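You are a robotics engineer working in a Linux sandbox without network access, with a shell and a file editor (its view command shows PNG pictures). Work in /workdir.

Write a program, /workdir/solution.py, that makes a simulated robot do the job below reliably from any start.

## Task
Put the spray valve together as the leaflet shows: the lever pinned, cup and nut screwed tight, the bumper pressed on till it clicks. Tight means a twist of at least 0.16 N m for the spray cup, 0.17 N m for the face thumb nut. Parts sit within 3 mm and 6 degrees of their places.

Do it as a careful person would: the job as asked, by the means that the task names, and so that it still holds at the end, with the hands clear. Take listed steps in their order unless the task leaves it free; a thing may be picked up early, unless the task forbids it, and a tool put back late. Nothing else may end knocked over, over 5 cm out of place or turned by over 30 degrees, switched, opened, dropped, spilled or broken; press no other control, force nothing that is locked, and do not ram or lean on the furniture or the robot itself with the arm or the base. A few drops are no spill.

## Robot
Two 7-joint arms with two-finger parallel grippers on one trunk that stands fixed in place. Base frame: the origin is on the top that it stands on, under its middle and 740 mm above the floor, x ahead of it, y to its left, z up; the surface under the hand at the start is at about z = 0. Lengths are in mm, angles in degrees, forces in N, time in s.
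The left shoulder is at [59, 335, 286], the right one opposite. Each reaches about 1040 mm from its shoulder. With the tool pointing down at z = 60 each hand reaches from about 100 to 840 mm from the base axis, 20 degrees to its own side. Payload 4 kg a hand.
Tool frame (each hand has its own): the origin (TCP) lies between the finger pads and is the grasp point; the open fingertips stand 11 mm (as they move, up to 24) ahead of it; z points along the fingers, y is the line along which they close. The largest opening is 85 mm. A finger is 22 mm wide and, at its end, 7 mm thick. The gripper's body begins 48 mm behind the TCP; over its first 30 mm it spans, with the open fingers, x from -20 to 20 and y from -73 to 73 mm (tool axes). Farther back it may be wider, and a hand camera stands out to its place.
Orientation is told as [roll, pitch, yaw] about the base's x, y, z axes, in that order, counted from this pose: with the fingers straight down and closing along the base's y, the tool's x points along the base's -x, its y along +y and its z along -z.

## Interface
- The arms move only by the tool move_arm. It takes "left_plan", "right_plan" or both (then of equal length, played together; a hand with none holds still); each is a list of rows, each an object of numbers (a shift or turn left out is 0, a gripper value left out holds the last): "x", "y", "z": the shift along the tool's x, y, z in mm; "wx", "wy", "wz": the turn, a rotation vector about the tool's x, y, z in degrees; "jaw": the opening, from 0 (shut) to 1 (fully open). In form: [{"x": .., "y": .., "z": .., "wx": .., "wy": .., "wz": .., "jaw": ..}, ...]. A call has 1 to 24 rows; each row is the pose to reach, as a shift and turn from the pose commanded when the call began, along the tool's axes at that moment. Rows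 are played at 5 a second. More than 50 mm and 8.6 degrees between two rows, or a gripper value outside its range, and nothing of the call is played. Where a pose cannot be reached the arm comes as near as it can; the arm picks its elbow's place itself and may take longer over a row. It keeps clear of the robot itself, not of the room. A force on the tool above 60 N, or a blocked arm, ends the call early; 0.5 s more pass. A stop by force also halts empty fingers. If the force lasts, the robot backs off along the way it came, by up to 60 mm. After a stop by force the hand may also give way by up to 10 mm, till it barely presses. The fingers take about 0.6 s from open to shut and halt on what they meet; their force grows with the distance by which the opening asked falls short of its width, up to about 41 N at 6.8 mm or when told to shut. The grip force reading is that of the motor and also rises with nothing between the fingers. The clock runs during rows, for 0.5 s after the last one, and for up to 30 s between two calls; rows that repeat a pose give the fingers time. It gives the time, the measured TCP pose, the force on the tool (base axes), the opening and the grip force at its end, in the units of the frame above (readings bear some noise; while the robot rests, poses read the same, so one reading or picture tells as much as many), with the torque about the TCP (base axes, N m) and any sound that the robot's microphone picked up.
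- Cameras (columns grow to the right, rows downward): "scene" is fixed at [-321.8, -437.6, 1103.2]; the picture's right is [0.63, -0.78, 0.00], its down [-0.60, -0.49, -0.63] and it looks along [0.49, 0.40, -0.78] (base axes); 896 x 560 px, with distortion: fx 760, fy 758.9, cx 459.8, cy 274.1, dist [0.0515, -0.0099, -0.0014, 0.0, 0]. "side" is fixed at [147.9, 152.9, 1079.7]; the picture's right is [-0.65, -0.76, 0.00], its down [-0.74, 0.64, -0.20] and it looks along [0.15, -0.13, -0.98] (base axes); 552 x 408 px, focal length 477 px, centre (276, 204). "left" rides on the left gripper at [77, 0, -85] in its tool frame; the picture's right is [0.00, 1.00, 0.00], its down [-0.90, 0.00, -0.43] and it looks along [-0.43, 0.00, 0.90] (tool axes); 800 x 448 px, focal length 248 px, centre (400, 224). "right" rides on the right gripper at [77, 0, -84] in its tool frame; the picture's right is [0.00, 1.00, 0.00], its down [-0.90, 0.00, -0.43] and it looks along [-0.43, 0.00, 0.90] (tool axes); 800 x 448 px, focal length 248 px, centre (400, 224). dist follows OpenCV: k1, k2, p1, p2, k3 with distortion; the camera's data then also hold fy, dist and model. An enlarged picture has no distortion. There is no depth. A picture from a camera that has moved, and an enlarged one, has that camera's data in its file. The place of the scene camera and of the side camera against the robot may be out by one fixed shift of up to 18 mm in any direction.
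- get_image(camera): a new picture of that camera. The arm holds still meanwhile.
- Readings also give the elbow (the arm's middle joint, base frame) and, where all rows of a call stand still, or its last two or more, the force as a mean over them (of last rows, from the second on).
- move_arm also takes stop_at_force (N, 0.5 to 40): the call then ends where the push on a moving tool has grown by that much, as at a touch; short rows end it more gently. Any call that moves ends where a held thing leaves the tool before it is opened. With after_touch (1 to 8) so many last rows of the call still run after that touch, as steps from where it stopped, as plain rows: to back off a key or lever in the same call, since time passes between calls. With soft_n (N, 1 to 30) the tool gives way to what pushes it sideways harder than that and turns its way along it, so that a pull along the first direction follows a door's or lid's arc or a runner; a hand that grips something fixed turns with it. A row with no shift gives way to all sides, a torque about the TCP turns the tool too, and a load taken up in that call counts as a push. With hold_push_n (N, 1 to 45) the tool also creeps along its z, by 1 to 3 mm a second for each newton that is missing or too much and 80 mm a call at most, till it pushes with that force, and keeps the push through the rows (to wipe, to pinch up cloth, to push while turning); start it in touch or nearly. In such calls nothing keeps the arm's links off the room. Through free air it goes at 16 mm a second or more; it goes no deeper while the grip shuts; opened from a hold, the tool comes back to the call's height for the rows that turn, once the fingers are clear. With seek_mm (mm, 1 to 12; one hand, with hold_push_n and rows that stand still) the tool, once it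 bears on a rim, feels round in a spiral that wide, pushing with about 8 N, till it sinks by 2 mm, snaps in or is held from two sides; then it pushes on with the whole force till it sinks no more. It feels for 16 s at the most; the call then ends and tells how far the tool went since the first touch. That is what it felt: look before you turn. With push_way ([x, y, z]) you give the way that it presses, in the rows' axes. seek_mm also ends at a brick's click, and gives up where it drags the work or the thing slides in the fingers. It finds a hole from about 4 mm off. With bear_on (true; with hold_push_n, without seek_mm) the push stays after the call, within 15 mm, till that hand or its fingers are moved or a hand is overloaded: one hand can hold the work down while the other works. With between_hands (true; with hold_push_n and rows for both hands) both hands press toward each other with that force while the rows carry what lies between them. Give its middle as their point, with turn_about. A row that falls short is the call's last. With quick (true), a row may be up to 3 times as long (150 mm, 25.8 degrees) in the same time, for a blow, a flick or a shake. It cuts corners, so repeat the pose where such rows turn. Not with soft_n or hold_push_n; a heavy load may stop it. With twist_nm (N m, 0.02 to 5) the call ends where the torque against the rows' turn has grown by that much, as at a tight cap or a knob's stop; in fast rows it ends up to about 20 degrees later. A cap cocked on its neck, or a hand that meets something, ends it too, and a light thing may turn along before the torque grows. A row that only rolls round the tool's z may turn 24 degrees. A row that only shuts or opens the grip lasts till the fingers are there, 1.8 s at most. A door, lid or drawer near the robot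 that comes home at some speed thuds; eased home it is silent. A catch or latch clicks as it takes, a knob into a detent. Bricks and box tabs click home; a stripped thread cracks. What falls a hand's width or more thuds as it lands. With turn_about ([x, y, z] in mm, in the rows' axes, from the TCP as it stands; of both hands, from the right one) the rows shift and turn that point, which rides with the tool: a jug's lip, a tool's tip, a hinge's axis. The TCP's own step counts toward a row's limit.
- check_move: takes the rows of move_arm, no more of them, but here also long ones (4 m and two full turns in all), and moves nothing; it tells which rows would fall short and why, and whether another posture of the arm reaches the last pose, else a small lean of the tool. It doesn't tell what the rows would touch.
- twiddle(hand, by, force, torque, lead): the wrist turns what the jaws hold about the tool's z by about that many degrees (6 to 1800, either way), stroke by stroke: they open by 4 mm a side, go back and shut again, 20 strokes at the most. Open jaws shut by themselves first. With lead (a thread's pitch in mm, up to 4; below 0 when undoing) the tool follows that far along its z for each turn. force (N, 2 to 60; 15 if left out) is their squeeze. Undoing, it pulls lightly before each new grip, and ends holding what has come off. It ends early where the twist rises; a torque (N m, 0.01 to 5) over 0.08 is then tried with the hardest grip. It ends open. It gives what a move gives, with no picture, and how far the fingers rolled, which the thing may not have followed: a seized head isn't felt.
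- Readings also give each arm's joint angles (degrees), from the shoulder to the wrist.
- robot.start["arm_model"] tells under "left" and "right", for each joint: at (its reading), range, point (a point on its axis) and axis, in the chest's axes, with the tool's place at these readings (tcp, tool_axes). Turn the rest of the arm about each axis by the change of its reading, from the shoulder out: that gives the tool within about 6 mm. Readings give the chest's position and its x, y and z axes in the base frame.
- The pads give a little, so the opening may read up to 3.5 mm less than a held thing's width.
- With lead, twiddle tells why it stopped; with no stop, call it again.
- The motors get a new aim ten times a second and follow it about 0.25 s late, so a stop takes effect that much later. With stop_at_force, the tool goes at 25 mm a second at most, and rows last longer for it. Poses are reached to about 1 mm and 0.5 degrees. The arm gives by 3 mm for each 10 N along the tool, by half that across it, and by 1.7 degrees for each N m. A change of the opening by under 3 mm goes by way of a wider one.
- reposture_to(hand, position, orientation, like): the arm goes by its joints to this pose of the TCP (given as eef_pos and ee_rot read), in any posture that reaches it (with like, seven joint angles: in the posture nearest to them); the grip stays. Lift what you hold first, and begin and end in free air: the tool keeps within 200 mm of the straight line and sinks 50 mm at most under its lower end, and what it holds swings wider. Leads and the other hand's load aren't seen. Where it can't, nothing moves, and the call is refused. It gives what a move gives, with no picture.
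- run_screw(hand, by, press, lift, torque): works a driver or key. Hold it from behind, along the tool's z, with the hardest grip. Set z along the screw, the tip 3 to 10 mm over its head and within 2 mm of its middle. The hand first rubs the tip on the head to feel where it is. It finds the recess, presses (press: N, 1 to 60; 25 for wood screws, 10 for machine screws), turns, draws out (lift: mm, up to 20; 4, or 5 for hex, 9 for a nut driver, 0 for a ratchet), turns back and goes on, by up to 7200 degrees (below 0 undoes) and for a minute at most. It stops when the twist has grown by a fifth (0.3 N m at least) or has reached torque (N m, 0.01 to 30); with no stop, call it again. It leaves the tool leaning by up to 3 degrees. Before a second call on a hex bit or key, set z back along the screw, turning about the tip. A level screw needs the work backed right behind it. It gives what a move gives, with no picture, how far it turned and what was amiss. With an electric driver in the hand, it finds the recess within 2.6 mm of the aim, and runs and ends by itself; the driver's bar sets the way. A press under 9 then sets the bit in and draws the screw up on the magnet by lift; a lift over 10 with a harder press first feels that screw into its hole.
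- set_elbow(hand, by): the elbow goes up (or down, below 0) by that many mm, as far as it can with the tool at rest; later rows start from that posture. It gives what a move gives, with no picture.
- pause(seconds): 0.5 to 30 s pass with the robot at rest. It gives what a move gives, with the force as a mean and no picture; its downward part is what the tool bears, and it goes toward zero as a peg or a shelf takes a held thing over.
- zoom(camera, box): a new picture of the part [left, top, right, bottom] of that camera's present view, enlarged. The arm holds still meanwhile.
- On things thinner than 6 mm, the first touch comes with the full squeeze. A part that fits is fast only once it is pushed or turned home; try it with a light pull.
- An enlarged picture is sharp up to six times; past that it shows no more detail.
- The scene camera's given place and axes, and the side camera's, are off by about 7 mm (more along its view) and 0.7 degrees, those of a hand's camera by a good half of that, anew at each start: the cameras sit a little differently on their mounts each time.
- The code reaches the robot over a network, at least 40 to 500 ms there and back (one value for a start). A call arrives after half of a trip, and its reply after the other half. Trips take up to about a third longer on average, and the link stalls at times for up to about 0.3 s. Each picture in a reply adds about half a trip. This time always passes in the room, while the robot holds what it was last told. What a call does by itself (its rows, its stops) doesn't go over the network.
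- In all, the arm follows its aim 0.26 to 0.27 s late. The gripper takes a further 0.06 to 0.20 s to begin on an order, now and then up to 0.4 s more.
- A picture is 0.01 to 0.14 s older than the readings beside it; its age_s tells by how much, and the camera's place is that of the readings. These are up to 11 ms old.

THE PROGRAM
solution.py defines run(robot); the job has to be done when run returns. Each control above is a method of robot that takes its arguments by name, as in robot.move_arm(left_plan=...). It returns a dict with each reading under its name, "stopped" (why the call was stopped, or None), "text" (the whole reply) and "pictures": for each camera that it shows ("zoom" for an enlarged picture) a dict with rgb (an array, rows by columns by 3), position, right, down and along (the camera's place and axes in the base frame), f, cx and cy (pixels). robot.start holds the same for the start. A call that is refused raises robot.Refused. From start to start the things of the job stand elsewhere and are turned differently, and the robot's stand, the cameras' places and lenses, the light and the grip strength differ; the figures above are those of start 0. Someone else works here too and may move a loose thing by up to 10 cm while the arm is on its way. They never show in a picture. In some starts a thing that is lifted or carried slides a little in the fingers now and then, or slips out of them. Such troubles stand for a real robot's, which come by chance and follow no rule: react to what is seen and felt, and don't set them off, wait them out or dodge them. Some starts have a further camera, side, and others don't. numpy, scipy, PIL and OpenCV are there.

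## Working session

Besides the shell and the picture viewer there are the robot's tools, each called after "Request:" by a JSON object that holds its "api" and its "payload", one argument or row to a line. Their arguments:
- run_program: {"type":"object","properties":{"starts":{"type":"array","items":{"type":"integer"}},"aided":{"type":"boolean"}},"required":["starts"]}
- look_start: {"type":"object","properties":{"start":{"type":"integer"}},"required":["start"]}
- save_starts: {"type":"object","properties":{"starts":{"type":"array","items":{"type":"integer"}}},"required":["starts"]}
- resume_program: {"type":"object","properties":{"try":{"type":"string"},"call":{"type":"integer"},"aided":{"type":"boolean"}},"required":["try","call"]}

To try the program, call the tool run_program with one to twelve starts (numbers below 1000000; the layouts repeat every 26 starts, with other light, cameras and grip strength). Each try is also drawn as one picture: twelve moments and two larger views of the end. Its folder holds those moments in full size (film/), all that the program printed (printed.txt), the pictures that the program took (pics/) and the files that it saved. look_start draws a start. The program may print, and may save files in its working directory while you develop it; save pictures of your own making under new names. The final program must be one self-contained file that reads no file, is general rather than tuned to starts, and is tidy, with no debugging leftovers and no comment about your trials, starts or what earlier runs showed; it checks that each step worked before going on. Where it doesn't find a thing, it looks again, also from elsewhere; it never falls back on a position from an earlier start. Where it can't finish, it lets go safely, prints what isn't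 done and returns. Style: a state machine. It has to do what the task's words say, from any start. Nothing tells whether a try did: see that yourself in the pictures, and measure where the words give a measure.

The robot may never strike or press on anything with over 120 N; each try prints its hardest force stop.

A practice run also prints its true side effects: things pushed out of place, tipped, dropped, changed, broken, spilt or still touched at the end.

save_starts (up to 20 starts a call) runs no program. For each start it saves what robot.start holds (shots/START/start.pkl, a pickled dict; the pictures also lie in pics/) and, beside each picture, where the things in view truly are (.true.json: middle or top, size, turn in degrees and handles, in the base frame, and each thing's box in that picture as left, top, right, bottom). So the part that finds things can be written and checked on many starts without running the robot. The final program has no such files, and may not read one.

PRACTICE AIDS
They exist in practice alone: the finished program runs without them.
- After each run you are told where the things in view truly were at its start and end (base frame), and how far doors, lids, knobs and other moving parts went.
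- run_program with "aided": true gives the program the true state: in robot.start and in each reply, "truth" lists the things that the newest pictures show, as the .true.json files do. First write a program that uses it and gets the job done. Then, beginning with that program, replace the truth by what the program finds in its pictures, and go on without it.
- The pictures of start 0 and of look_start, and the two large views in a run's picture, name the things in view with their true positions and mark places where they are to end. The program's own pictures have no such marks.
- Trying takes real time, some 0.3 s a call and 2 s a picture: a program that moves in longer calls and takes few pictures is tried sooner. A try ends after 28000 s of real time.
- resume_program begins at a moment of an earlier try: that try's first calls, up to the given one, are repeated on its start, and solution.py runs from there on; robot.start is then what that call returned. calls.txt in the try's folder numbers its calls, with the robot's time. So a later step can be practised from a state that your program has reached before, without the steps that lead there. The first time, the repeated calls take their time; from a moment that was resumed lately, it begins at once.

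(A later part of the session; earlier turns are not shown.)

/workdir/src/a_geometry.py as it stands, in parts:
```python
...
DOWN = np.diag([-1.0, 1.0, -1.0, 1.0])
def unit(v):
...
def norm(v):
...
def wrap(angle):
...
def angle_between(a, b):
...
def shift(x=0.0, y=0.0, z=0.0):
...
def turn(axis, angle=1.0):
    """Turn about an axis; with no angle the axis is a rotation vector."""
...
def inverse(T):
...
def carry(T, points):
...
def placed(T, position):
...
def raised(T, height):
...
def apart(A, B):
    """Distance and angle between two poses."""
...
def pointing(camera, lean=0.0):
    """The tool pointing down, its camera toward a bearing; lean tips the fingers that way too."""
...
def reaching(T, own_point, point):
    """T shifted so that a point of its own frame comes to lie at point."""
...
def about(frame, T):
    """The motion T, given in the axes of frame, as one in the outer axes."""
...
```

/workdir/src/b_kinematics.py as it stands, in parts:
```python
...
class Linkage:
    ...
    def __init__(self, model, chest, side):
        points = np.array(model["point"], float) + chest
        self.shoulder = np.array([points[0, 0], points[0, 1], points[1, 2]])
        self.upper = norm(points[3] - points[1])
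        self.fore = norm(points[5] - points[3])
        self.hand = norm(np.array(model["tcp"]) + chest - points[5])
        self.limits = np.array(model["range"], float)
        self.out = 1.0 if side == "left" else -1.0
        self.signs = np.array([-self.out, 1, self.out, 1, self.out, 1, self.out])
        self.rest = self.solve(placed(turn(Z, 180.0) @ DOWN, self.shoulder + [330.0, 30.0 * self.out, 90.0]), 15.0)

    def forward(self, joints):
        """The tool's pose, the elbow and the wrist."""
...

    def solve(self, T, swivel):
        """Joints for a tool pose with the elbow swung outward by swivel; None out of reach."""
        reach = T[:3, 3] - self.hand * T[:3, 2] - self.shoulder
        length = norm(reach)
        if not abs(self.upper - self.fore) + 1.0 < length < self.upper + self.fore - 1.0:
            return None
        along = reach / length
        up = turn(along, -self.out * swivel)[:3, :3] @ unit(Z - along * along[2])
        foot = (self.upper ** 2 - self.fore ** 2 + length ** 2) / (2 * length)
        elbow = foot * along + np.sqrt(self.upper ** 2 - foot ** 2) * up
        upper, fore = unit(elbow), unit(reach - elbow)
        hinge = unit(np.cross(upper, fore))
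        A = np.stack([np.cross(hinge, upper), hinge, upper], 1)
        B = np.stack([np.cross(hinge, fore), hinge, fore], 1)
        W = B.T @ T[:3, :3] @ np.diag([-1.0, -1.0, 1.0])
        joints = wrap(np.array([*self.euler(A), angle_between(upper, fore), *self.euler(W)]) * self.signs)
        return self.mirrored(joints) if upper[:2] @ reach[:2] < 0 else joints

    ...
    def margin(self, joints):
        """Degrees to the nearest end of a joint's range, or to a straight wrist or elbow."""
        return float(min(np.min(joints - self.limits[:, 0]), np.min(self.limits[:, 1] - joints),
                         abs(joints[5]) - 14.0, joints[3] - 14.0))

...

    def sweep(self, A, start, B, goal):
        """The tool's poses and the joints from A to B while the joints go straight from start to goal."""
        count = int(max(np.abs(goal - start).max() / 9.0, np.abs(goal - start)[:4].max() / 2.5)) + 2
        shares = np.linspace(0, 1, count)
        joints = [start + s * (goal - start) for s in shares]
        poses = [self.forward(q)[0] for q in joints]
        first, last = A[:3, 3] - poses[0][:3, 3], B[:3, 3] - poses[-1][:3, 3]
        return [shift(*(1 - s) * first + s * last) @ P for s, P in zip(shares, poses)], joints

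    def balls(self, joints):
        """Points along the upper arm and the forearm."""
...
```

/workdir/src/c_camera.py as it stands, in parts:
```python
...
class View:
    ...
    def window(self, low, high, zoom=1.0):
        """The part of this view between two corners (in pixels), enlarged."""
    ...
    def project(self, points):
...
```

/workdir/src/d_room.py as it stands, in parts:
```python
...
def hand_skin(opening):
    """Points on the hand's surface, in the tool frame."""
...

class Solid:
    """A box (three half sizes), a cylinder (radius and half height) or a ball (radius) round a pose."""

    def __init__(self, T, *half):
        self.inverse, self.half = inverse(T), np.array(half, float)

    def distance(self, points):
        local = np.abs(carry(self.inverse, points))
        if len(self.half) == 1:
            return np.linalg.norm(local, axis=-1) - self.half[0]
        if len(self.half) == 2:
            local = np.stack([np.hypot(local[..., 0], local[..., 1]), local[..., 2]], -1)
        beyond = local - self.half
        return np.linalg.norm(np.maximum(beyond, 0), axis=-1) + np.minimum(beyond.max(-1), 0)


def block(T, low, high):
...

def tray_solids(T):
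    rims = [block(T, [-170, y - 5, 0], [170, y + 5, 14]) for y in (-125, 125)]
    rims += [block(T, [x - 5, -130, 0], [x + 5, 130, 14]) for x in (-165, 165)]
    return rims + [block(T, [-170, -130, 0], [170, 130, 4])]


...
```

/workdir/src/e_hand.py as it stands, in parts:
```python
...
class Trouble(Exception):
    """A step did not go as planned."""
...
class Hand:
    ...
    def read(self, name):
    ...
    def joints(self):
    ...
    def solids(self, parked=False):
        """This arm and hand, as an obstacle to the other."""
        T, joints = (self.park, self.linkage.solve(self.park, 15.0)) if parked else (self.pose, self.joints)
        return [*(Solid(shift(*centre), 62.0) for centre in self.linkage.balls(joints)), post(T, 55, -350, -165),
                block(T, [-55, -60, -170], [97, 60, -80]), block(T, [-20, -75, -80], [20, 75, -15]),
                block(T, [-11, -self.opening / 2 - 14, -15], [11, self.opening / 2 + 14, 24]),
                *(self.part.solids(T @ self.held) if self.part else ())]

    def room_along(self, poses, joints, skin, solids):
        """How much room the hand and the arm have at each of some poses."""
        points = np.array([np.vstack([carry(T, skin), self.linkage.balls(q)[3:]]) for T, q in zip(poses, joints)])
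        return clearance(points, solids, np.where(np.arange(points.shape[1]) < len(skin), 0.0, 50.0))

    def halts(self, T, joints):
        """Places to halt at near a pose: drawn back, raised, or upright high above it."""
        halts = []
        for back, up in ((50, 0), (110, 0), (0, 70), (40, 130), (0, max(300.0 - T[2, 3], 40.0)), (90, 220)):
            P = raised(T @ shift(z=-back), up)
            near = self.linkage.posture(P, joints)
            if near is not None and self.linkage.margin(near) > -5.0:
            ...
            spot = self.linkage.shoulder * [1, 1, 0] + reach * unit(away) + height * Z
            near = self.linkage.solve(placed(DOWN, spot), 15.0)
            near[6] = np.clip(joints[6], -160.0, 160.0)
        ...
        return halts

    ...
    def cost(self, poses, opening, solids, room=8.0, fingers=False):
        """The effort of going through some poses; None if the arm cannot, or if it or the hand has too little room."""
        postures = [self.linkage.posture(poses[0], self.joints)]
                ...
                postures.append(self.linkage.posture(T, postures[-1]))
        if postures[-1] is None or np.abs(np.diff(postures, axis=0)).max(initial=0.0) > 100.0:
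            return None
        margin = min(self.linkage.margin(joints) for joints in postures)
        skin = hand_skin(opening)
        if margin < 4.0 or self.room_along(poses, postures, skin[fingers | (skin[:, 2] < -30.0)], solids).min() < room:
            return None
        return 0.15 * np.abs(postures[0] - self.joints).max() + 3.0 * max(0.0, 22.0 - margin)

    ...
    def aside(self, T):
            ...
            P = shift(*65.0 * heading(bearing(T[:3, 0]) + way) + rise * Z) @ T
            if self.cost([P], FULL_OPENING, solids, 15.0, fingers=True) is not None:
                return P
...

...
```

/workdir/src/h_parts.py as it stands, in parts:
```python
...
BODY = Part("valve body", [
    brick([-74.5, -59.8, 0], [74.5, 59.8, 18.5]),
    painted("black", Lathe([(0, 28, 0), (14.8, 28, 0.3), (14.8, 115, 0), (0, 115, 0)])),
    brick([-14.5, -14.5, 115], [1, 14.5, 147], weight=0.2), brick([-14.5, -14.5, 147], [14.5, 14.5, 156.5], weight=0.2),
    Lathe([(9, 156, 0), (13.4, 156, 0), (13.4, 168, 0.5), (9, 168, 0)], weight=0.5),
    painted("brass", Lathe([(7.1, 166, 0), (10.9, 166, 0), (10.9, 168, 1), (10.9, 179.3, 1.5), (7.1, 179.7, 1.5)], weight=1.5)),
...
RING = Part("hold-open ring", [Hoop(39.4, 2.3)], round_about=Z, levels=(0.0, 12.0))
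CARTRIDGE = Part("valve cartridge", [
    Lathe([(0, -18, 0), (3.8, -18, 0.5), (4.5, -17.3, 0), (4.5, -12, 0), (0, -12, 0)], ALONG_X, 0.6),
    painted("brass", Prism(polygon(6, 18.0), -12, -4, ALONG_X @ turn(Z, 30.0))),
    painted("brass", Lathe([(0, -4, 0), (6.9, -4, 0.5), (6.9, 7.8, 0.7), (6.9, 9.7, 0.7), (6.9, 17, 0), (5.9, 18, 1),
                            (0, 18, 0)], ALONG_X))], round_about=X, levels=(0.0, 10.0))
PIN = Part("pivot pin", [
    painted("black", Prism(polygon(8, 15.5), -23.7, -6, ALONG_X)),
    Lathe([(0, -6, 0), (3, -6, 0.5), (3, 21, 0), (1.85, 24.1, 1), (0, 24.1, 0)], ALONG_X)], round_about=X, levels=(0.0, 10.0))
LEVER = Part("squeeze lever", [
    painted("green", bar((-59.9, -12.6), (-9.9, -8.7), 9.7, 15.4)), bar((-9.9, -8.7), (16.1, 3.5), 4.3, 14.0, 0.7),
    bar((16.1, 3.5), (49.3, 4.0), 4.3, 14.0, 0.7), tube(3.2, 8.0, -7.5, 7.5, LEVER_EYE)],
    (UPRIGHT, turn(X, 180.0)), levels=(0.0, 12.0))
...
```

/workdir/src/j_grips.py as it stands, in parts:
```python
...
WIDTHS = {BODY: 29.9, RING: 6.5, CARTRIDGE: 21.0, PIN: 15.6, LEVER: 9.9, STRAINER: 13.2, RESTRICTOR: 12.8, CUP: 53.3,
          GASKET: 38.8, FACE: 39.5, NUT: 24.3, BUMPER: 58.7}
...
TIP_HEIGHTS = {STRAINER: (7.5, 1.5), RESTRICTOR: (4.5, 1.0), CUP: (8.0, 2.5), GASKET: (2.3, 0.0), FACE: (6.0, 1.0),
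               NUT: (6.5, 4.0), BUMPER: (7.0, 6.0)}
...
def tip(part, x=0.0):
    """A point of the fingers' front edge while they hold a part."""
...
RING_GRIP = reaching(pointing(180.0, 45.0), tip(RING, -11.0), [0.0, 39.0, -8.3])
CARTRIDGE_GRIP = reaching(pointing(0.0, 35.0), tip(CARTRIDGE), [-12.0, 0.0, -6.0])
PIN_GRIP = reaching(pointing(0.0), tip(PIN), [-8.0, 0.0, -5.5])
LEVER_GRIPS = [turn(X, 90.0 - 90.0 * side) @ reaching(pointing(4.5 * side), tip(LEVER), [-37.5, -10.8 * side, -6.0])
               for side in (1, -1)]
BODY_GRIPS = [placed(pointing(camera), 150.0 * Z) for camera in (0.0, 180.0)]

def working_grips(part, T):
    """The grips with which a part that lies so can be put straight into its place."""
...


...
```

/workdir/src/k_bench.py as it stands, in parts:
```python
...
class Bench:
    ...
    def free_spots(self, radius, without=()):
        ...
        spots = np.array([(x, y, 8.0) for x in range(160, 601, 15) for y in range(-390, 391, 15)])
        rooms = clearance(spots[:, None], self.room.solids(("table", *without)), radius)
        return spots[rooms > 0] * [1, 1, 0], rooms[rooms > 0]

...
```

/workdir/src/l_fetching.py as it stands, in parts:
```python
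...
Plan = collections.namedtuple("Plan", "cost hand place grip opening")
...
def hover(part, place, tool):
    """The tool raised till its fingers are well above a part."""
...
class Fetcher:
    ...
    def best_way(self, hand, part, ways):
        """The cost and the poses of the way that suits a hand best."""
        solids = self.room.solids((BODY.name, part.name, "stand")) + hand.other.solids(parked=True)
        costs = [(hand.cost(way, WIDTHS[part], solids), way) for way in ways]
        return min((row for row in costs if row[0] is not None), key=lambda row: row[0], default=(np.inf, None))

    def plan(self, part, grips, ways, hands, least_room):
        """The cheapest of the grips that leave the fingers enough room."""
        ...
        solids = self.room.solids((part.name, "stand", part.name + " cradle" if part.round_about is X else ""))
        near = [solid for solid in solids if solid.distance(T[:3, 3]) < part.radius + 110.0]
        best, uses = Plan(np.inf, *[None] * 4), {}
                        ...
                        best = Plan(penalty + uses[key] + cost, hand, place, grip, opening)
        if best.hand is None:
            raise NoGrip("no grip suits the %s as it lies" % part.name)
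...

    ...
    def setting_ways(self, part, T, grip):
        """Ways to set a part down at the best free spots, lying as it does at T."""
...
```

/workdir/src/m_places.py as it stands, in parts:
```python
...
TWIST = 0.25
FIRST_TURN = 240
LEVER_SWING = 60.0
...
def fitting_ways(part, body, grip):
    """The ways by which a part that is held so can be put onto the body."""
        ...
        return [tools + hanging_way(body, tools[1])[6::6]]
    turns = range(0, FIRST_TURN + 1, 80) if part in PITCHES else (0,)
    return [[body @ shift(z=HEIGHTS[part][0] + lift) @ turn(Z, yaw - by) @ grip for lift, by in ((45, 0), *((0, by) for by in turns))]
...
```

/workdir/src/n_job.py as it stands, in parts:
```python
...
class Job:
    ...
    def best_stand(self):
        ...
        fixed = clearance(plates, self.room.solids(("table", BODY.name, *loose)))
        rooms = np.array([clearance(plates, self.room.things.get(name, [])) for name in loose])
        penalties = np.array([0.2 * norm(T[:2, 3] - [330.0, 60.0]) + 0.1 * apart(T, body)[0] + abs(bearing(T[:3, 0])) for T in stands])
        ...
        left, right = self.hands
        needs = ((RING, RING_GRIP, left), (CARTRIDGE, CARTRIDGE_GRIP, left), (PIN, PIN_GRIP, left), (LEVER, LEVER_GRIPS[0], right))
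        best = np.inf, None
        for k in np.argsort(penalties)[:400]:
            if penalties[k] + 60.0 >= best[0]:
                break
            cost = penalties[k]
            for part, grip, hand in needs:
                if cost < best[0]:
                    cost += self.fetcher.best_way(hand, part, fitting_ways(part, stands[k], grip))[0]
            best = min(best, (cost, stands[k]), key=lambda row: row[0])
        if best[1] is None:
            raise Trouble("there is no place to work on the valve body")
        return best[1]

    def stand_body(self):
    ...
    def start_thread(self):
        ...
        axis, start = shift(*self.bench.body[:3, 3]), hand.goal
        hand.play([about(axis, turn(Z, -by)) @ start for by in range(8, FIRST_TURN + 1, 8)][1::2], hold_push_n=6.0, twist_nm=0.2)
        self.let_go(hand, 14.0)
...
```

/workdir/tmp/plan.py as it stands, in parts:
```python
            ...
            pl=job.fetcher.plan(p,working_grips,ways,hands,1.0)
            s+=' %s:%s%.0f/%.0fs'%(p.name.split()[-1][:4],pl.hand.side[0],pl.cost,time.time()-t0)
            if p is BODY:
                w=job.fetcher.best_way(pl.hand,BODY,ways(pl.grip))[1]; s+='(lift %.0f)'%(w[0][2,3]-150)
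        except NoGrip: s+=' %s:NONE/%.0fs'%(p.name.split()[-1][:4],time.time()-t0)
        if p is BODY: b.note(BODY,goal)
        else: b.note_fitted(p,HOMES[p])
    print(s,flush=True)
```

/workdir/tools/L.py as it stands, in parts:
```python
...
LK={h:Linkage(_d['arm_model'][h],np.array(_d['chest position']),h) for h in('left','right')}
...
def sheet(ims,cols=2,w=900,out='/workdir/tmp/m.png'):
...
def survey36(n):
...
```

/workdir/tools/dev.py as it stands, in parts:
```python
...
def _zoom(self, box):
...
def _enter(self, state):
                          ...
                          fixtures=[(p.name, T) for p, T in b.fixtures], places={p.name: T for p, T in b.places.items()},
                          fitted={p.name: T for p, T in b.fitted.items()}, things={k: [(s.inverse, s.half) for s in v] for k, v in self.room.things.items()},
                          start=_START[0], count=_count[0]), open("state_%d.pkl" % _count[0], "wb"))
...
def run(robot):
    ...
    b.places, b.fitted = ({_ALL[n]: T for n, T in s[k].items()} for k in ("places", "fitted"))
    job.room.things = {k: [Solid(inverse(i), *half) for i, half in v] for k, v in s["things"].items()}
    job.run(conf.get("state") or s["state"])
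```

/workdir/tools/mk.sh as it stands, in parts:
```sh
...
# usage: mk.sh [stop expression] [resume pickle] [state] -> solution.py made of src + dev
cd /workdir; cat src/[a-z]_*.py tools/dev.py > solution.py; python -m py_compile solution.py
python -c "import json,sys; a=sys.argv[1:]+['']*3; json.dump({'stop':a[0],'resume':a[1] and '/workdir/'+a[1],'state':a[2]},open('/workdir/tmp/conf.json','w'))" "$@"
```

View /workdir/tmp/m.png

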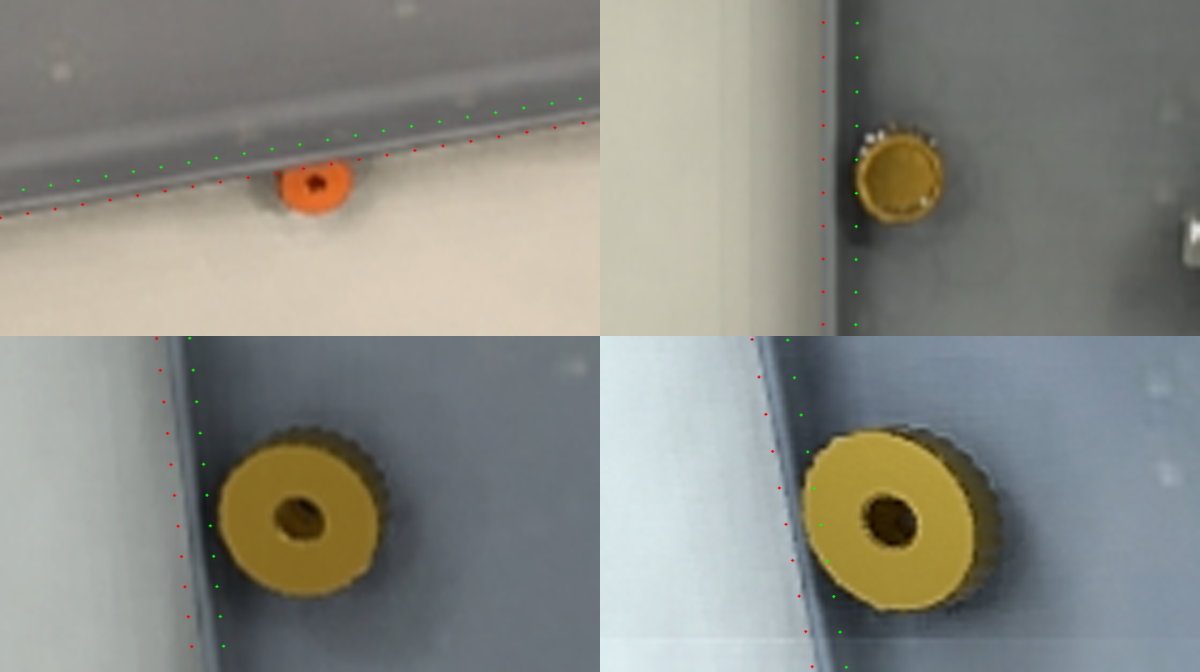

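```bash
cd /workdir; python - <<'E'
def sub(f,a,b):
    s=open(f).read(); assert s.count(a)==1,(f,a,s.count(a)); open(f,'w').write(s.replace(a,b))
sub('src/d_room.py','''    rims = [block(T, [-170, y - 5, 0], [170, y + 5, 14]) for y in (-125, 125)]
    rims += [block(T, [x - 5, -130, 0], [x + 5, 130, 14]) for x in (-165, 165)]
''','''    rims = [block(T, [-170, y - 2, 0], [170, y + 2, 14]) for y in (-128, 128)]
    rims += [block(T, [x - 2, -130, 0], [x + 2, 130, 14]) for x in (-168, 168)]
''')
sub('src/b_kinematics.py','abs(joints[5]) - 14.0','abs(joints[5]) - 10.0')
sub('src/e_hand.py','if margin < 4.0 or','if margin < 2.0 or')
sub('src/e_hand.py','3.0 * max(0.0, 22.0 - margin)','0.15 * max(0.0, 22.0 - margin) ** 2')
s=open('src/j_grips.py').read()
s=s[:s.index('def working_grips')]+'''def leaned(part, grip, lean):
    """An upright grip with the tool leaning about the line along which the fingers close; they reach as low as before."""
    return grip @ shift(x=11.0 * lean / 45.0) @ about(shift(*tip(part, -11.0 * np.sign(lean))), turn(Y, lean))


def upright_grips(part, T, leans):
    """Grips on a round part that stands, from all sides; a small one may sit off the middle of the pads."""
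    (height, spare), width = TIP_HEIGHTS[part], WIDTHS[part]
    asides = (0.0, -4.0, 4.0, -8.0, 8.0) if width < 20.0 else (0.0, -3.0, 3.0)
    grips = [(15.0 * lift + 8.0 * abs(aside) + 3.0 * abs(lean),
              leaned(part, reaching(pointing(0.0), tip(part, aside), (height + lift - min(abs(lean) / 10.0, height - 2.3)) * Z), lean))
             for lift in np.unique([0.0, spare]) for lean in leans for aside in (asides if abs(lean) < 10.0 else (0.0,))]
    return [(penalty + extra, T @ turn(Z, yaw), grip, width + gap)
            for yaw in range(0, 360, 10) for penalty, grip in grips for gap, extra in ((16.0, 0.0), (7.0, 30.0))]


def lying_grips(part, T, grips, lifts):
    """Grips on a long part, also a little higher up and with the fingers less open."""
    up = np.sign(T[2, 2])
    return [(penalty + 15.0 * lift + extra, T, raised(grip, up * lift), WIDTHS[part] + gap)
            for penalty, grip in grips for lift in lifts for gap, extra in ((13.0, 0.0), (7.0, 30.0))]


def working_grips(part, T):
    """The grips with which a part that lies so can be put straight into its place."""
    if part is BODY:
        return [(0.0, T, grip, WIDTHS[part] + 25.0) for grip in BODY_GRIPS]
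    if part is LEVER:
        return lying_grips(part, T, [(0.0, LEVER_GRIPS[int(T[2, 2] < 0)])], (0.0, 2.0, 4.0))
    if part.round_about is X:
        return lying_grips(part, T, [(0.0, PIN_GRIP if part is PIN else CARTRIDGE_GRIP)], (0.0, 1.5, 3.0))
    if T[2, 2] < 0.9:
        return []
    if part is RING:
        return [(15.0 * lift, T @ turn(Z, yaw), raised(grip, lift), WIDTHS[part] + 7.5) for yaw in range(0, 360, 10)
                for grip in (RING_GRIP, mirrored(RING_GRIP)) for lift in (0.0, 2.0)]
    return upright_grips(part, T, (0.0, -7.0, 7.0))


def moving_grips(part, T):
    """Further grips, which will do for moving a part to a better place."""
    leans = (0.0, -15.0, 15.0, -30.0, 30.0, -45.0, 45.0)
    if part in TIP_HEIGHTS and T[2, 2] > 0.9:
        return upright_grips(part, T, leans)
    if part is LEVER or part.round_about is X:
        grip = LEVER_GRIPS[int(T[2, 2] < 0)] if part is LEVER else reaching(pointing(0.0), tip(part), [part.low[0] + 11.0, 0.0, -5.5])
        grips = [(2.0 * abs(lean), leaned(part, grip @ turn(Z, by), lean)) for by in (0.0, 180.0) for lean in leans[:5]]
        return lying_grips(part, T, grips, (0.0, 1.5))
    return working_grips(part, T)
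'''
open('src/j_grips.py','w').write(s)
sub('src/m_places.py','FIRST_TURN = 240','FIRST_TURN = 200.0')
sub('src/m_places.py','turns = range(0, FIRST_TURN + 1, 80) if','turns = np.linspace(0.0, FIRST_TURN, 4) if')
sub('src/n_job.py','for by in range(8, FIRST_TURN + 1, 8)][1::2]','for by in np.linspace(0.0, FIRST_TURN, 25)[1:]]')
sub('src/n_job.py','''        best = np.inf, None
        for k in np.argsort(penalties)[:400]:
            if penalties[k] + 60.0 >= best[0]:
                break
            cost = penalties[k]
            for part, grip, hand in needs:
                if cost < best[0]:
                    cost += self.fetcher.best_way(hand, part, fitting_ways(part, stands[k], grip))[0]
            best = min(best, (cost, stands[k]), key=lambda row: row[0])
        if best[1] is None:
            raise Trouble("there is no place to work on the valve body")
        return best[1]
''','''        costs = {}
        for k in np.argsort(penalties)[:np.sum(fixed >= 12.0)]:
            cost = penalties[k]
            for part, grip, hand in needs:
                if cost < np.inf:
                    cost += self.fetcher.best_way(hand, part, fitting_ways(part, stands[k], grip))[0]
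            if cost < np.inf:
                costs[k] = cost
            if len(costs) == 14:
                break
        if not costs:
            raise Trouble("there is no place to work on the valve body")
        return stands[min(costs, key=costs.get)]
''')
sub('src/n_job.py','''needs = ((RING, RING_GRIP, left), (CARTRIDGE, CARTRIDGE_GRIP, left), (PIN, PIN_GRIP, left), (LEVER, LEVER_GRIPS[0], right))''','''needs = ((LEVER, LEVER_GRIPS[0], right), (PIN, PIN_GRIP, left), (CARTRIDGE, CARTRIDGE_GRIP, left), (RING, RING_GRIP, left))''')
sub('tmp/plan.py','''        except NoGrip: s+=' %s:NONE/%.0fs'%(p.name.split()[-1][:4],time.time()-t0)
''','''        except NoGrip:
            s+=' %s:NONE/%.0fs'%(p.name.split()[-1][:4],time.time()-t0); t0=time.time()
            try:
                T=b.places[p]; pl=job.fetcher.plan(p,moving_grips,lambda g:job.fetcher.setting_ways(p,T,g),job.hands,1.0)
                s+='>%s%.0f,lean%.0f/%.0fs'%(pl.hand.side[0],pl.cost,angle_between((pl.place@pl.grip)[:3,2],-Z),time.time()-t0)
            except NoGrip: s+='>STUCK/%.0fs'%(time.time()-t0)
''')
E
export OMP_NUM_THREADS=1; (python tmp/plan.py 0 1 2 3 4 5 6 > tmp/p1.txt 2>&1 & python tmp/plan.py 7 8 9 10 11 12 > tmp/p2.txt 2>&1; wait); cat tmp/p1.txt tmp/p2.txt | sed -E 's/ [a-z]{3,4}:[lr][0-4]?[0-9]\/[0-4]s//g'
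```

```text
0 stand (340,160,0) 7.4s [](lift 15) cart:l65/0s pin:l73/0s leve:r67/0s cup:l32/6s
1 stand (280,-20,0) 11.8s [](lift 51) ring:r53/2s pin:NONE/0s>r22,lean0/2s leve:NONE/0s>l18,lean0/2s stra:l60/22s rest:r43/6s gask:r36/9s
2 stand (220,140,0) 9.8s [](lift 51) cart:NONE/1s>r24,lean0/6s pin:NONE/0s>l107,lean30/22s leve:NONE/0s>l58,lean15/9s stra:NONE/20s>l201,lean45/42s cup:r22/5s nut:r44/5s
3 stand (360,20,0) 8.7s [](lift 51) cart:r54/0s pin:l110/0s leve:r73/0s
4 stand (300,200,0) 8.7s [](lift 15) cart:NONE/0s>r27,lean0/8s pin:NONE/0s>l77,lean30/30s leve:r87/0s stra:NONE/46s>r69,lean15/24s cup:r67/18s
5 stand (360,0,0) 6.5s [](lift 15) pin:NONE/0s>r19,lean0/3s leve:r74/0s rest:NONE/5s>STUCK/3s cup:l97/23s
6 stand (280,80,0) 6.1s [](lift 15) pin:NONE/0s>l77,lean30/18s leve:NONE/0s>r48,lean15/3s rest:r113/18s cup:l78/19s
7 stand (280,0,0) 11.3s [](lift 31) ring:l64/2s cart:NONE/1s>r27,lean0/6s pin:NONE/0s>r26,lean0/5s leve:NONE/0s>l13,lean0/1s gask:r42/8s nut:r138/16s
8 stand (360,40,0) 10.2s ['rubber bumper'](lift 51) cart:NONE/1s>r23,lean0/7s pin:NONE/0s>r17,lean0/3s leve:r102/0s cup:l27/8s bump:NONE/4s>STUCK/4s
9 stand (300,60,0) 5.5s [](lift 15) cart:NONE/1s>r24,lean0/6s pin:NONE/0s>l51,lean15/10s leve:r107/0s rest:l66/7s
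10 stand (360,60,0) 8.7s [](lift 15) cart:r54/0s pin:NONE/0s>l77,lean30/29s leve:r91/0s cup:l29/11s face:l33/10s
11 stand (340,100,0) 8.1s [](lift 15) pin:l113/0s leve:r73/0s stra:r93/10s cup:l28/7s
12 stand (400,160,0) 9.5s [](lift 15) cart:NONE/0s>l55,lean15/18s pin:l56/0s leve:r83/0s cup:l38/6s
```

```bash
cd /workdir; cat > tmp/crad.py <<'E'
import sys; sys.path.insert(0,'/workdir/tools')
from L import *
ims=[]
for n,k,vi in ((0,'pin',0),(5,'pin',0),(0,'cartridge',0),(5,'cartridge',0)):
    vs,tr=survey36(n); v=vs[vi]; c=np.array(tr[k]['centre'],float)
    px=v.project(c); w=v.window(px-[110,62],px+[110,62],4); ims.append(w.rgb[...,::-1].copy())
fs=sorted(glob.glob('runs/016_start0/pics/*_zoom.png')); print(fs[:8])
ims+= [cv2.imread(f) for f in fs[:2]]
fs=sorted(glob.glob('runs/014_start0/pics/*_zoom.png')); print(fs[:8])
sheet(ims,2,600)
E
python tmp/crad.py
```

```text
['runs/016_start0/pics/081_zoom.png', 'runs/016_start0/pics/083_zoom.png', 'runs/016_start0/pics/087_zoom.png', 'runs/016_start0/pics/098_zoom.png', 'runs/016_start0/pics/099_zoom.png', 'runs/016_start0/pics/102_zoom.png', 'runs/016_start0/pics/105_zoom.png', 'runs/016_start0/pics/109_zoom.png']
['runs/014_start0/pics/032_zoom.png', 'runs/014_start0/pics/035_zoom.png', 'runs/014_start0/pics/045_zoom.png', 'runs/014_start0/pics/046_zoom.png', 'runs/014_start0/pics/051_zoom.png', 'runs/014_start0/pics/053_zoom.png', 'runs/014_start0/pics/057_zoom.png', 'runs/014_start0/pics/059_zoom.png']
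```

View /workdir/tmp/m.png

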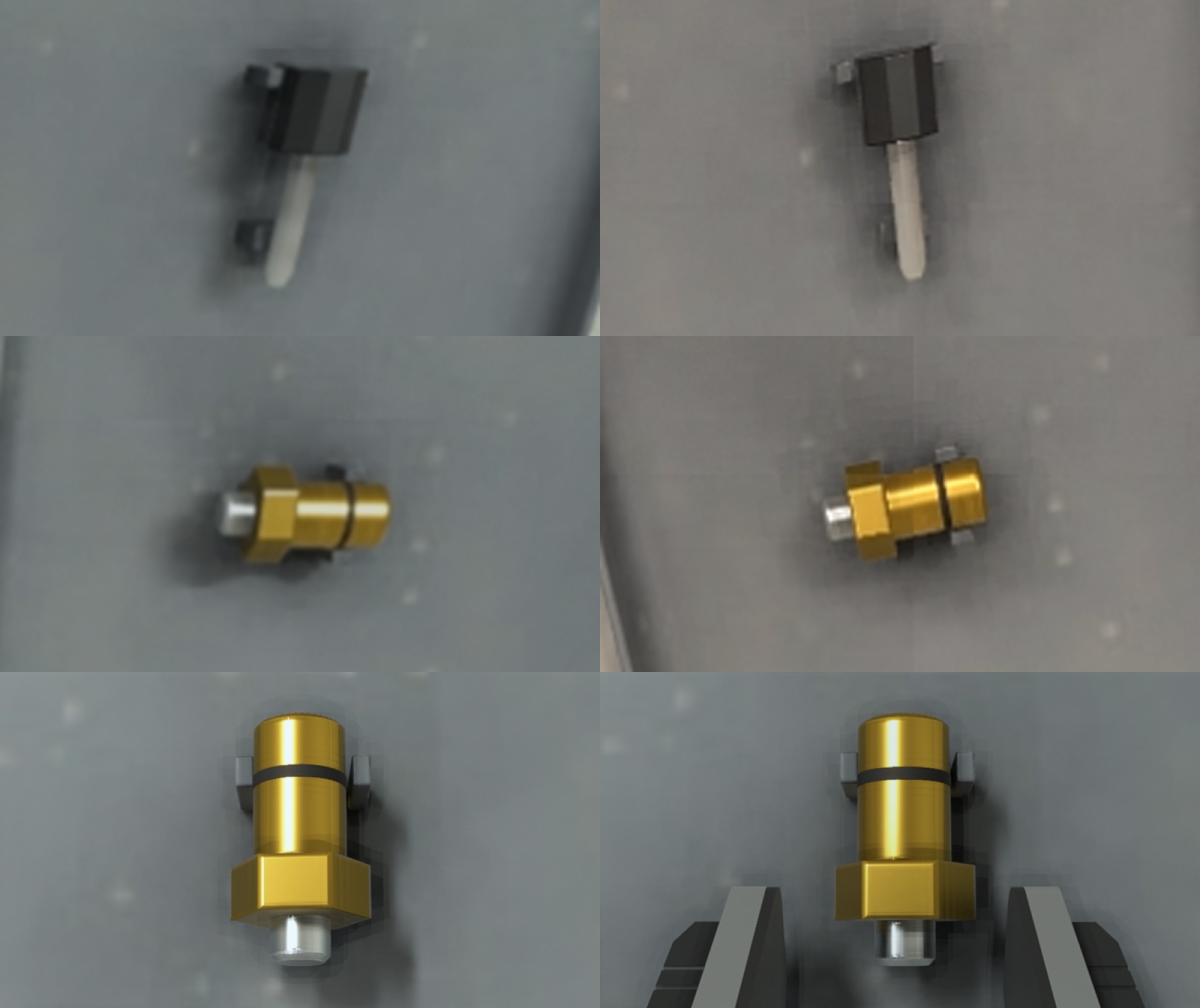

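```bash
cd /workdir; python - <<'E'
def sub(f,a,b):
    s=open(f).read(); assert s.count(a)==1,(f,a,s.count(a)); open(f,'w').write(s.replace(a,b))
def between(f,a,b,new):
    s=open(f).read(); i=s.index(a); j=s.index(b,i); open(f,'w').write(s[:i]+new+s[j:])
between('src/d_room.py','class Solid:','def tray_solids','''def solid(T, half, corner=0.0, coat=0.0):
    """A box round a pose as a row of numbers; it is widened by a round corner, and all over by a coat."""
    reach = np.abs(T[:3, :3]) @ np.add(half, [corner, corner, 0.0]) + coat
    return np.concatenate([T[:3, 3] - reach, T[:3, 3] + reach, inverse(T)[:3].ravel(), half, [corner, coat]])


def block(T, low, high):
    return solid(T @ shift(*np.add(low, high) / 2), np.subtract(high, low) / 2)


def post(T, radius, bottom, top):
    return solid(T @ shift(z=(bottom + top) / 2), [0.0, 0.0, (top - bottom) / 2], radius)


def ball(centre, radius):
    return solid(shift(*centre), np.zeros(3), coat=radius)


def clearance(points, solids, most=30.0):
    """For each set of points, the least distance to the solids, if that is less than most."""
    flat, rows = points.reshape(-1, 3), np.reshape(solids, (-1, 23))
    least = np.full(len(flat), most)
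    for row in rows[np.all((rows[:, :3] < flat.max(0) + most) & (rows[:, 3:6] > flat.min(0) - most), 1)]:
        near = np.flatnonzero(np.all((flat > row[:3] - most) & (flat < row[3:6] + most), 1))
        x, y, z = (np.abs(carry(row[6:18].reshape(3, 4), flat[near])) - row[18:21]).T
        aside = np.hypot(np.maximum(x, 0), np.maximum(y, 0)) + np.minimum(np.maximum(x, y), 0) - row[21]
        distance = np.hypot(np.maximum(aside, 0), np.maximum(z, 0)) + np.minimum(np.maximum(aside, z), 0) - row[22]
        least[near] = np.minimum(least[near], distance)
    return least.reshape(points.shape[:-1]).min(-1)


''')
sub('src/e_hand.py','Solid(shift(*centre), 62.0)','ball(centre, 62.0)')
between('src/e_hand.py','        points = np.array([np.vstack([carry(T, skin)','    def halts','''        arm = clearance(np.array([self.linkage.balls(q)[3:] for q in joints]), solids, 80.0) - 50.0
        return np.minimum(clearance(np.array([carry(T, skin) for T in poses]), solids), arm)

''')
between('src/b_kinematics.py','    def solve(self','    def sweep','''    def solve(self, T, swivels):
        """Joints for a tool pose, a row for each angle by which the elbow is swung outward; none out of reach."""
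        reach = T[:3, 3] - self.hand * T[:3, 2] - self.shoulder
        length = norm(reach)
        if not abs(self.upper - self.fore) + 1.0 < length < self.upper + self.fore - 1.0:
            return np.zeros((0, 7))
        along, angles = reach / length, np.radians(-self.out * np.array(swivels, float))[:, None]
        top = unit(Z - along * along[2])
        side = np.cross(along, top)
        up, hinge = np.cos(angles) * top + np.sin(angles) * side, np.sin(angles) * top - np.cos(angles) * side
        foot = (self.upper ** 2 - self.fore ** 2 + length ** 2) / (2 * length)
        height = np.sqrt(self.upper ** 2 - foot ** 2)
        upper = np.stack([height * along - foot * up, self.upper * hinge, foot * along + height * up], 2) / self.upper
        fore = np.stack([-height * along - (length - foot) * up, self.fore * hinge, (length - foot) * along - height * up], 1)
        wrist = fore @ T[:3, :3] * [-1.0, -1.0, 1.0] / self.fore
        bend = np.degrees(np.arctan2(height, foot) + np.arctan2(height, length - foot))
        joints = np.column_stack([*self.euler(upper), np.full(len(up), bend), *self.euler(wrist)]) * self.signs
        behind = upper[:, :2, 2] @ reach[:2] < 0
        return wrap(np.where(behind[:, None], joints * [1, -1, 1, 1, 1, 1, 1] + [180, 0, 180, 0, 0, 0, 0], joints))

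    @staticmethod
    def euler(R):
        return np.degrees([np.arctan2(R[:, 1, 2], R[:, 0, 2]), np.arccos(np.clip(R[:, 2, 2], -1, 1)),
                           np.arctan2(R[:, 2, 1], -R[:, 2, 0])])

    def margin(self, joints):
        """Degrees to the nearest end of a joint's range, or to a straight wrist or elbow."""
        straight = np.abs(joints[..., [3, 5]]) - [14.0, 10.0]
        return np.concatenate([joints - self.limits[:, 0], self.limits[:, 1] - joints, straight], -1).min(-1)

    def posture(self, T, start):
        """The handiest posture for a tool pose, elbow up and a little out, coming from start; None out of reach."""
        swivels = np.array([15, 0, 30, 45, -15, 60])
        choices = self.solve(T, swivels)
        if not len(choices):
            return None
        efforts = np.abs(choices - start).max(1) + 0.2 * np.linalg.norm(choices - start, axis=1)
        return choices[np.argmin(efforts + 7.0 * np.maximum(20.0 - self.margin(choices), 0.0) + 0.6 * np.abs(swivels - 15))]

''')
sub('src/b_kinematics.py','30.0 * self.out, 90.0]), 15.0)','30.0 * self.out, 90.0]), [15.0])[0]')
sub('src/e_hand.py','self.linkage.solve(self.park, 15.0))','self.linkage.solve(self.park, [15.0])[0])')
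sub('src/e_hand.py','self.linkage.solve(placed(DOWN, spot), 15.0)','self.linkage.solve(placed(DOWN, spot), [15.0])[0]')
sub('src/k_bench.py','''rooms = clearance(spots[:, None], self.room.solids(("table", *without)), radius)''','''rooms = clearance(spots[:, None], self.room.solids(("table", *without)), radius + 45.0) - radius''')
sub('src/n_job.py','self.room.things.get(name, [])) for','self.room.things.get(name, []), 45.0) for')
between('src/l_fetching.py','        near = [solid for solid','        if best.hand is None','''        best, costs = Plan(np.inf, *[None] * 4), {}
        for penalty, place, grip, opening in sorted(grips(part, T), key=lambda row: row[0]):
            if penalty >= best.cost:
                break
            tool, skin = place @ grip, np.vstack([hand_skin(opening), hand_skin(WIDTHS[part])])
            tips = carry(tool, skin[skin[:, 2] > -60.0])
            room, room_above = clearance(np.array([tips, tips + 4.0 * Z]), solids, 6.0)
            for hand in hands if room >= least_room else ():
                use, reach = (hand, grip[:3, :3].round(2).tobytes()), (hand, tool[:3, :3].round(2).tobytes(), opening)
                if use not in costs:
                    costs[use] = self.best_way(hand, part, ways(grip))[0]
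                if reach not in costs and costs[use] < best.cost:
                    costs[reach] = hand.cost([hover(part, place, tool), tool], opening, solids + hand.other.solids(parked=True))
                cost = penalty + 6.0 * (6.0 - room_above) + costs[use] + costs.get(reach, np.inf)
                if cost < best.cost:
                    best = Plan(cost, hand, place, grip, opening)
''')
sub('src/l_fetching.py','''        costs = [(hand.cost(way, WIDTHS[part], solids), way) for way in ways]
        return min((row for row in costs if row[0] is not None), key=lambda row: row[0], default=(np.inf, None))
''','''        return min([(np.inf, None), *((hand.cost(way, WIDTHS[part], solids), way) for way in ways)], key=lambda row: row[0])
''')
f='src/e_hand.py'
sub(f,'''"""The effort of going through some poses; None if the arm cannot''','''"""The effort of going through some poses; infinite if the arm cannot''')
sub(f,'''max(initial=0.0) > 100.0:
            return None''','''max(initial=0.0) > 100.0:
            return np.inf''')
sub(f,'''solids).min() < room:
            return None''','''solids).min() < room:
            return np.inf''')
sub(f,'margin = min(self.linkage.margin(joints) for joints in postures)','margin = self.linkage.margin(np.array(postures)).min()')
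sub(f,'fingers=True) is not None:','fingers=True) < np.inf:')
f='src/j_grips.py'
between(f,'CARTRIDGE_GRIP =','LEVER_GRIPS','''# The pin and the cartridge are taken clear of the posts of their cradles; the rows give the lean and the rear corner.
CARTRIDGE_GRIPS, PIN_GRIPS = ([(penalty, reaching(pointing(0.0, lean), tip(part, -11.0), [x, 0.0, z])) for penalty, lean, x, z in rows]
                              for part, rows in ((CARTRIDGE, ((0, 35, -21.0, -12.3), (25, 25, -23.0, -10.8), (25, 50, -14.0, -7.3))),
                                                 (PIN, ((0, 0, -18.5, -5.5), (20, -10, -18.5, -2.5), (45, -20, -18.5, 1.0)))))
''')
sub(f,'''[(0.0, LEVER_GRIPS[int(T[2, 2] < 0)])], (0.0, 2.0, 4.0))''','''[(-5.0 * lean, leaned(part, LEVER_GRIPS[int(T[2, 2] < 0)], lean)) for lean in (0.0, -5.0, -10.0)],
                           (0.0, 2.0, 4.0))''')
sub(f,'[(0.0, PIN_GRIP if part is PIN else CARTRIDGE_GRIP)]','PIN_GRIPS if part is PIN else CARTRIDGE_GRIPS')
sub(f,'[part.low[0] + 11.0, 0.0, -5.5]','[-7.5, 0.0, -5.5]')
sub(f,'''for by in (0.0, 180.0) for lean in leans[:5]]''','''for by in (0.0, 180.0) for lean in leans[:5]
                 if part is not PIN or lean * (90.0 - by) <= 0.0]''')
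sub('src/n_job.py','(PIN, PIN_GRIP, left), (CARTRIDGE, CARTRIDGE_GRIP, left)','(PIN, PIN_GRIPS[0][1], left), (CARTRIDGE, CARTRIDGE_GRIPS[0][1], left)')
sub('tools/dev.py','things={k: [(s.inverse, s.half) for s in v] for k, v in self.room.things.items()}','things=self.room.things')
sub('tools/dev.py','{k: [Solid(inverse(i), *half) for i, half in v] for k, v in s["things"].items()}','s["things"]')
sub('tmp/plan.py',"s+=' %s:%s%.0f/%.0fs'%(p.name.split()[-1][:4],pl.hand.side[0],pl.cost,time.time()-t0)","s+=' %s:%s%.0f/%.0fs'%(p.name.split()[-1][:4],pl.hand.side[0],pl.cost,time.time()-t0)+('(%.0f)'%angle_between((pl.place@pl.grip)[:3,2],-Z) if pl.cost>=50 else '')")
E
cat > tmp/k.py <<'E'
import sys; sys.path.insert(0,'/workdir/tools')
from L import *
rng=np.random.default_rng(0); worst=0
for h in LK.values():
    for _ in range(200):
        T=placed(turn(rng.normal(size=3)*40)@DOWN,h.shoulder+[rng.uniform(100,500),rng.uniform(-300,300),rng.uniform(-250,100)])
        for q in h.solve(T,[15,0,-15,60]): worst=max(worst,*apart(h.forward(q)[0],T))
print(worst, LK['left'].rest, LK['right'].rest, LK['left'].forward(LK['left'].rest)[1], LK['right'].forward(LK['right'].rest)[1])
E
export OMP_NUM_THREADS=1; python tmp/k.py;  (python tmp/plan.py 0 1 2 3 4 5 6 > tmp/p1.txt 2>&1 & python tmp/plan.py 7 8 9 10 11 12 > tmp/p2.txt 2>&1; wait); cat tmp/p1.txt tmp/p2.txt | sed -E 's/ [a-z]{3,4}:[lr][0-4]?[0-9]\/[0-4]s//g'
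```

```text
1.7930472376505696e-12 [-74.92   9.62 -81.49  91.4    9.52  87.2   -6.93] [-74.99   9.62 -81.57  91.44   9.52  87.18  -6.93] [ 78.19 397.78 700.56] [  78.11 -398.01  700.67]
0 stand (340,160,0) 2.0s [](lift 15) cart:l65/0s(35) pin:l73/0s(0) leve:r67/0s(0)
1 stand (280,-20,0) 3.0s [](lift 51) ring:r51/0s(45) pin:l133/0s(20) leve:NONE/0s>l18,lean0/0s stra:l60/2s(7)
2 stand (220,140,0) 2.5s [](lift 51) cart:NONE/0s>r24,lean0/1s pin:l172/0s(20) leve:r207/0s(10) stra:NONE/3s>l201,lean45/3s
3 stand (360,20,0) 1.4s [](lift 51) pin:l80/0s(10) leve:r73/0s(0)
4 stand (300,200,0) 2.1s [](lift 15) cart:l84/0s(50) pin:l118/0s(20) leve:r87/0s(0) stra:NONE/5s>r69,lean15/3s cup:r67/3s(0)
5 stand (360,0,0) 2.5s [](lift 15) pin:l111/0s(20) leve:r74/0s(0) rest:NONE/4s>STUCK/3s cup:NONE/3s>l94,lean15/4s
6 stand (280,80,0) 2.2s [](lift 15) pin:l149/0s(10) leve:r161/0s(5) rest:r113/4s(7) cup:l78/2s(7)
7 stand (280,0,0) 3.2s [](lift 31) ring:l72/0s(45) cart:NONE/0s>r27,lean0/0s pin:l138/0s(20) leve:NONE/0s>l13,lean0/0s nut:r138/2s(7)
8 stand (360,40,0) 2.2s ['rubber bumper'](lift 51) pin:l94/0s(10) leve:r102/0s(0) bump:NONE/2s>STUCK/2s
9 stand (300,60,0) 2.1s [](lift 15) pin:NONE/0s>l52,lean15/1s leve:r107/0s(0) rest:l66/2s(0)
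10 stand (360,60,0) 1.6s [](lift 15) cart:r53/0s(25) pin:l122/0s(20) leve:r91/0s(0)
11 stand (340,100,0) 1.9s [](lift 15) pin:l90/0s(10) leve:r73/0s(0) stra:r93/2s(0)
12 stand (400,160,0) 2.6s [](lift 15) cart:NONE/0s>l55,lean15/2s pin:l56/0s(0) leve:r83/0s(0)
```

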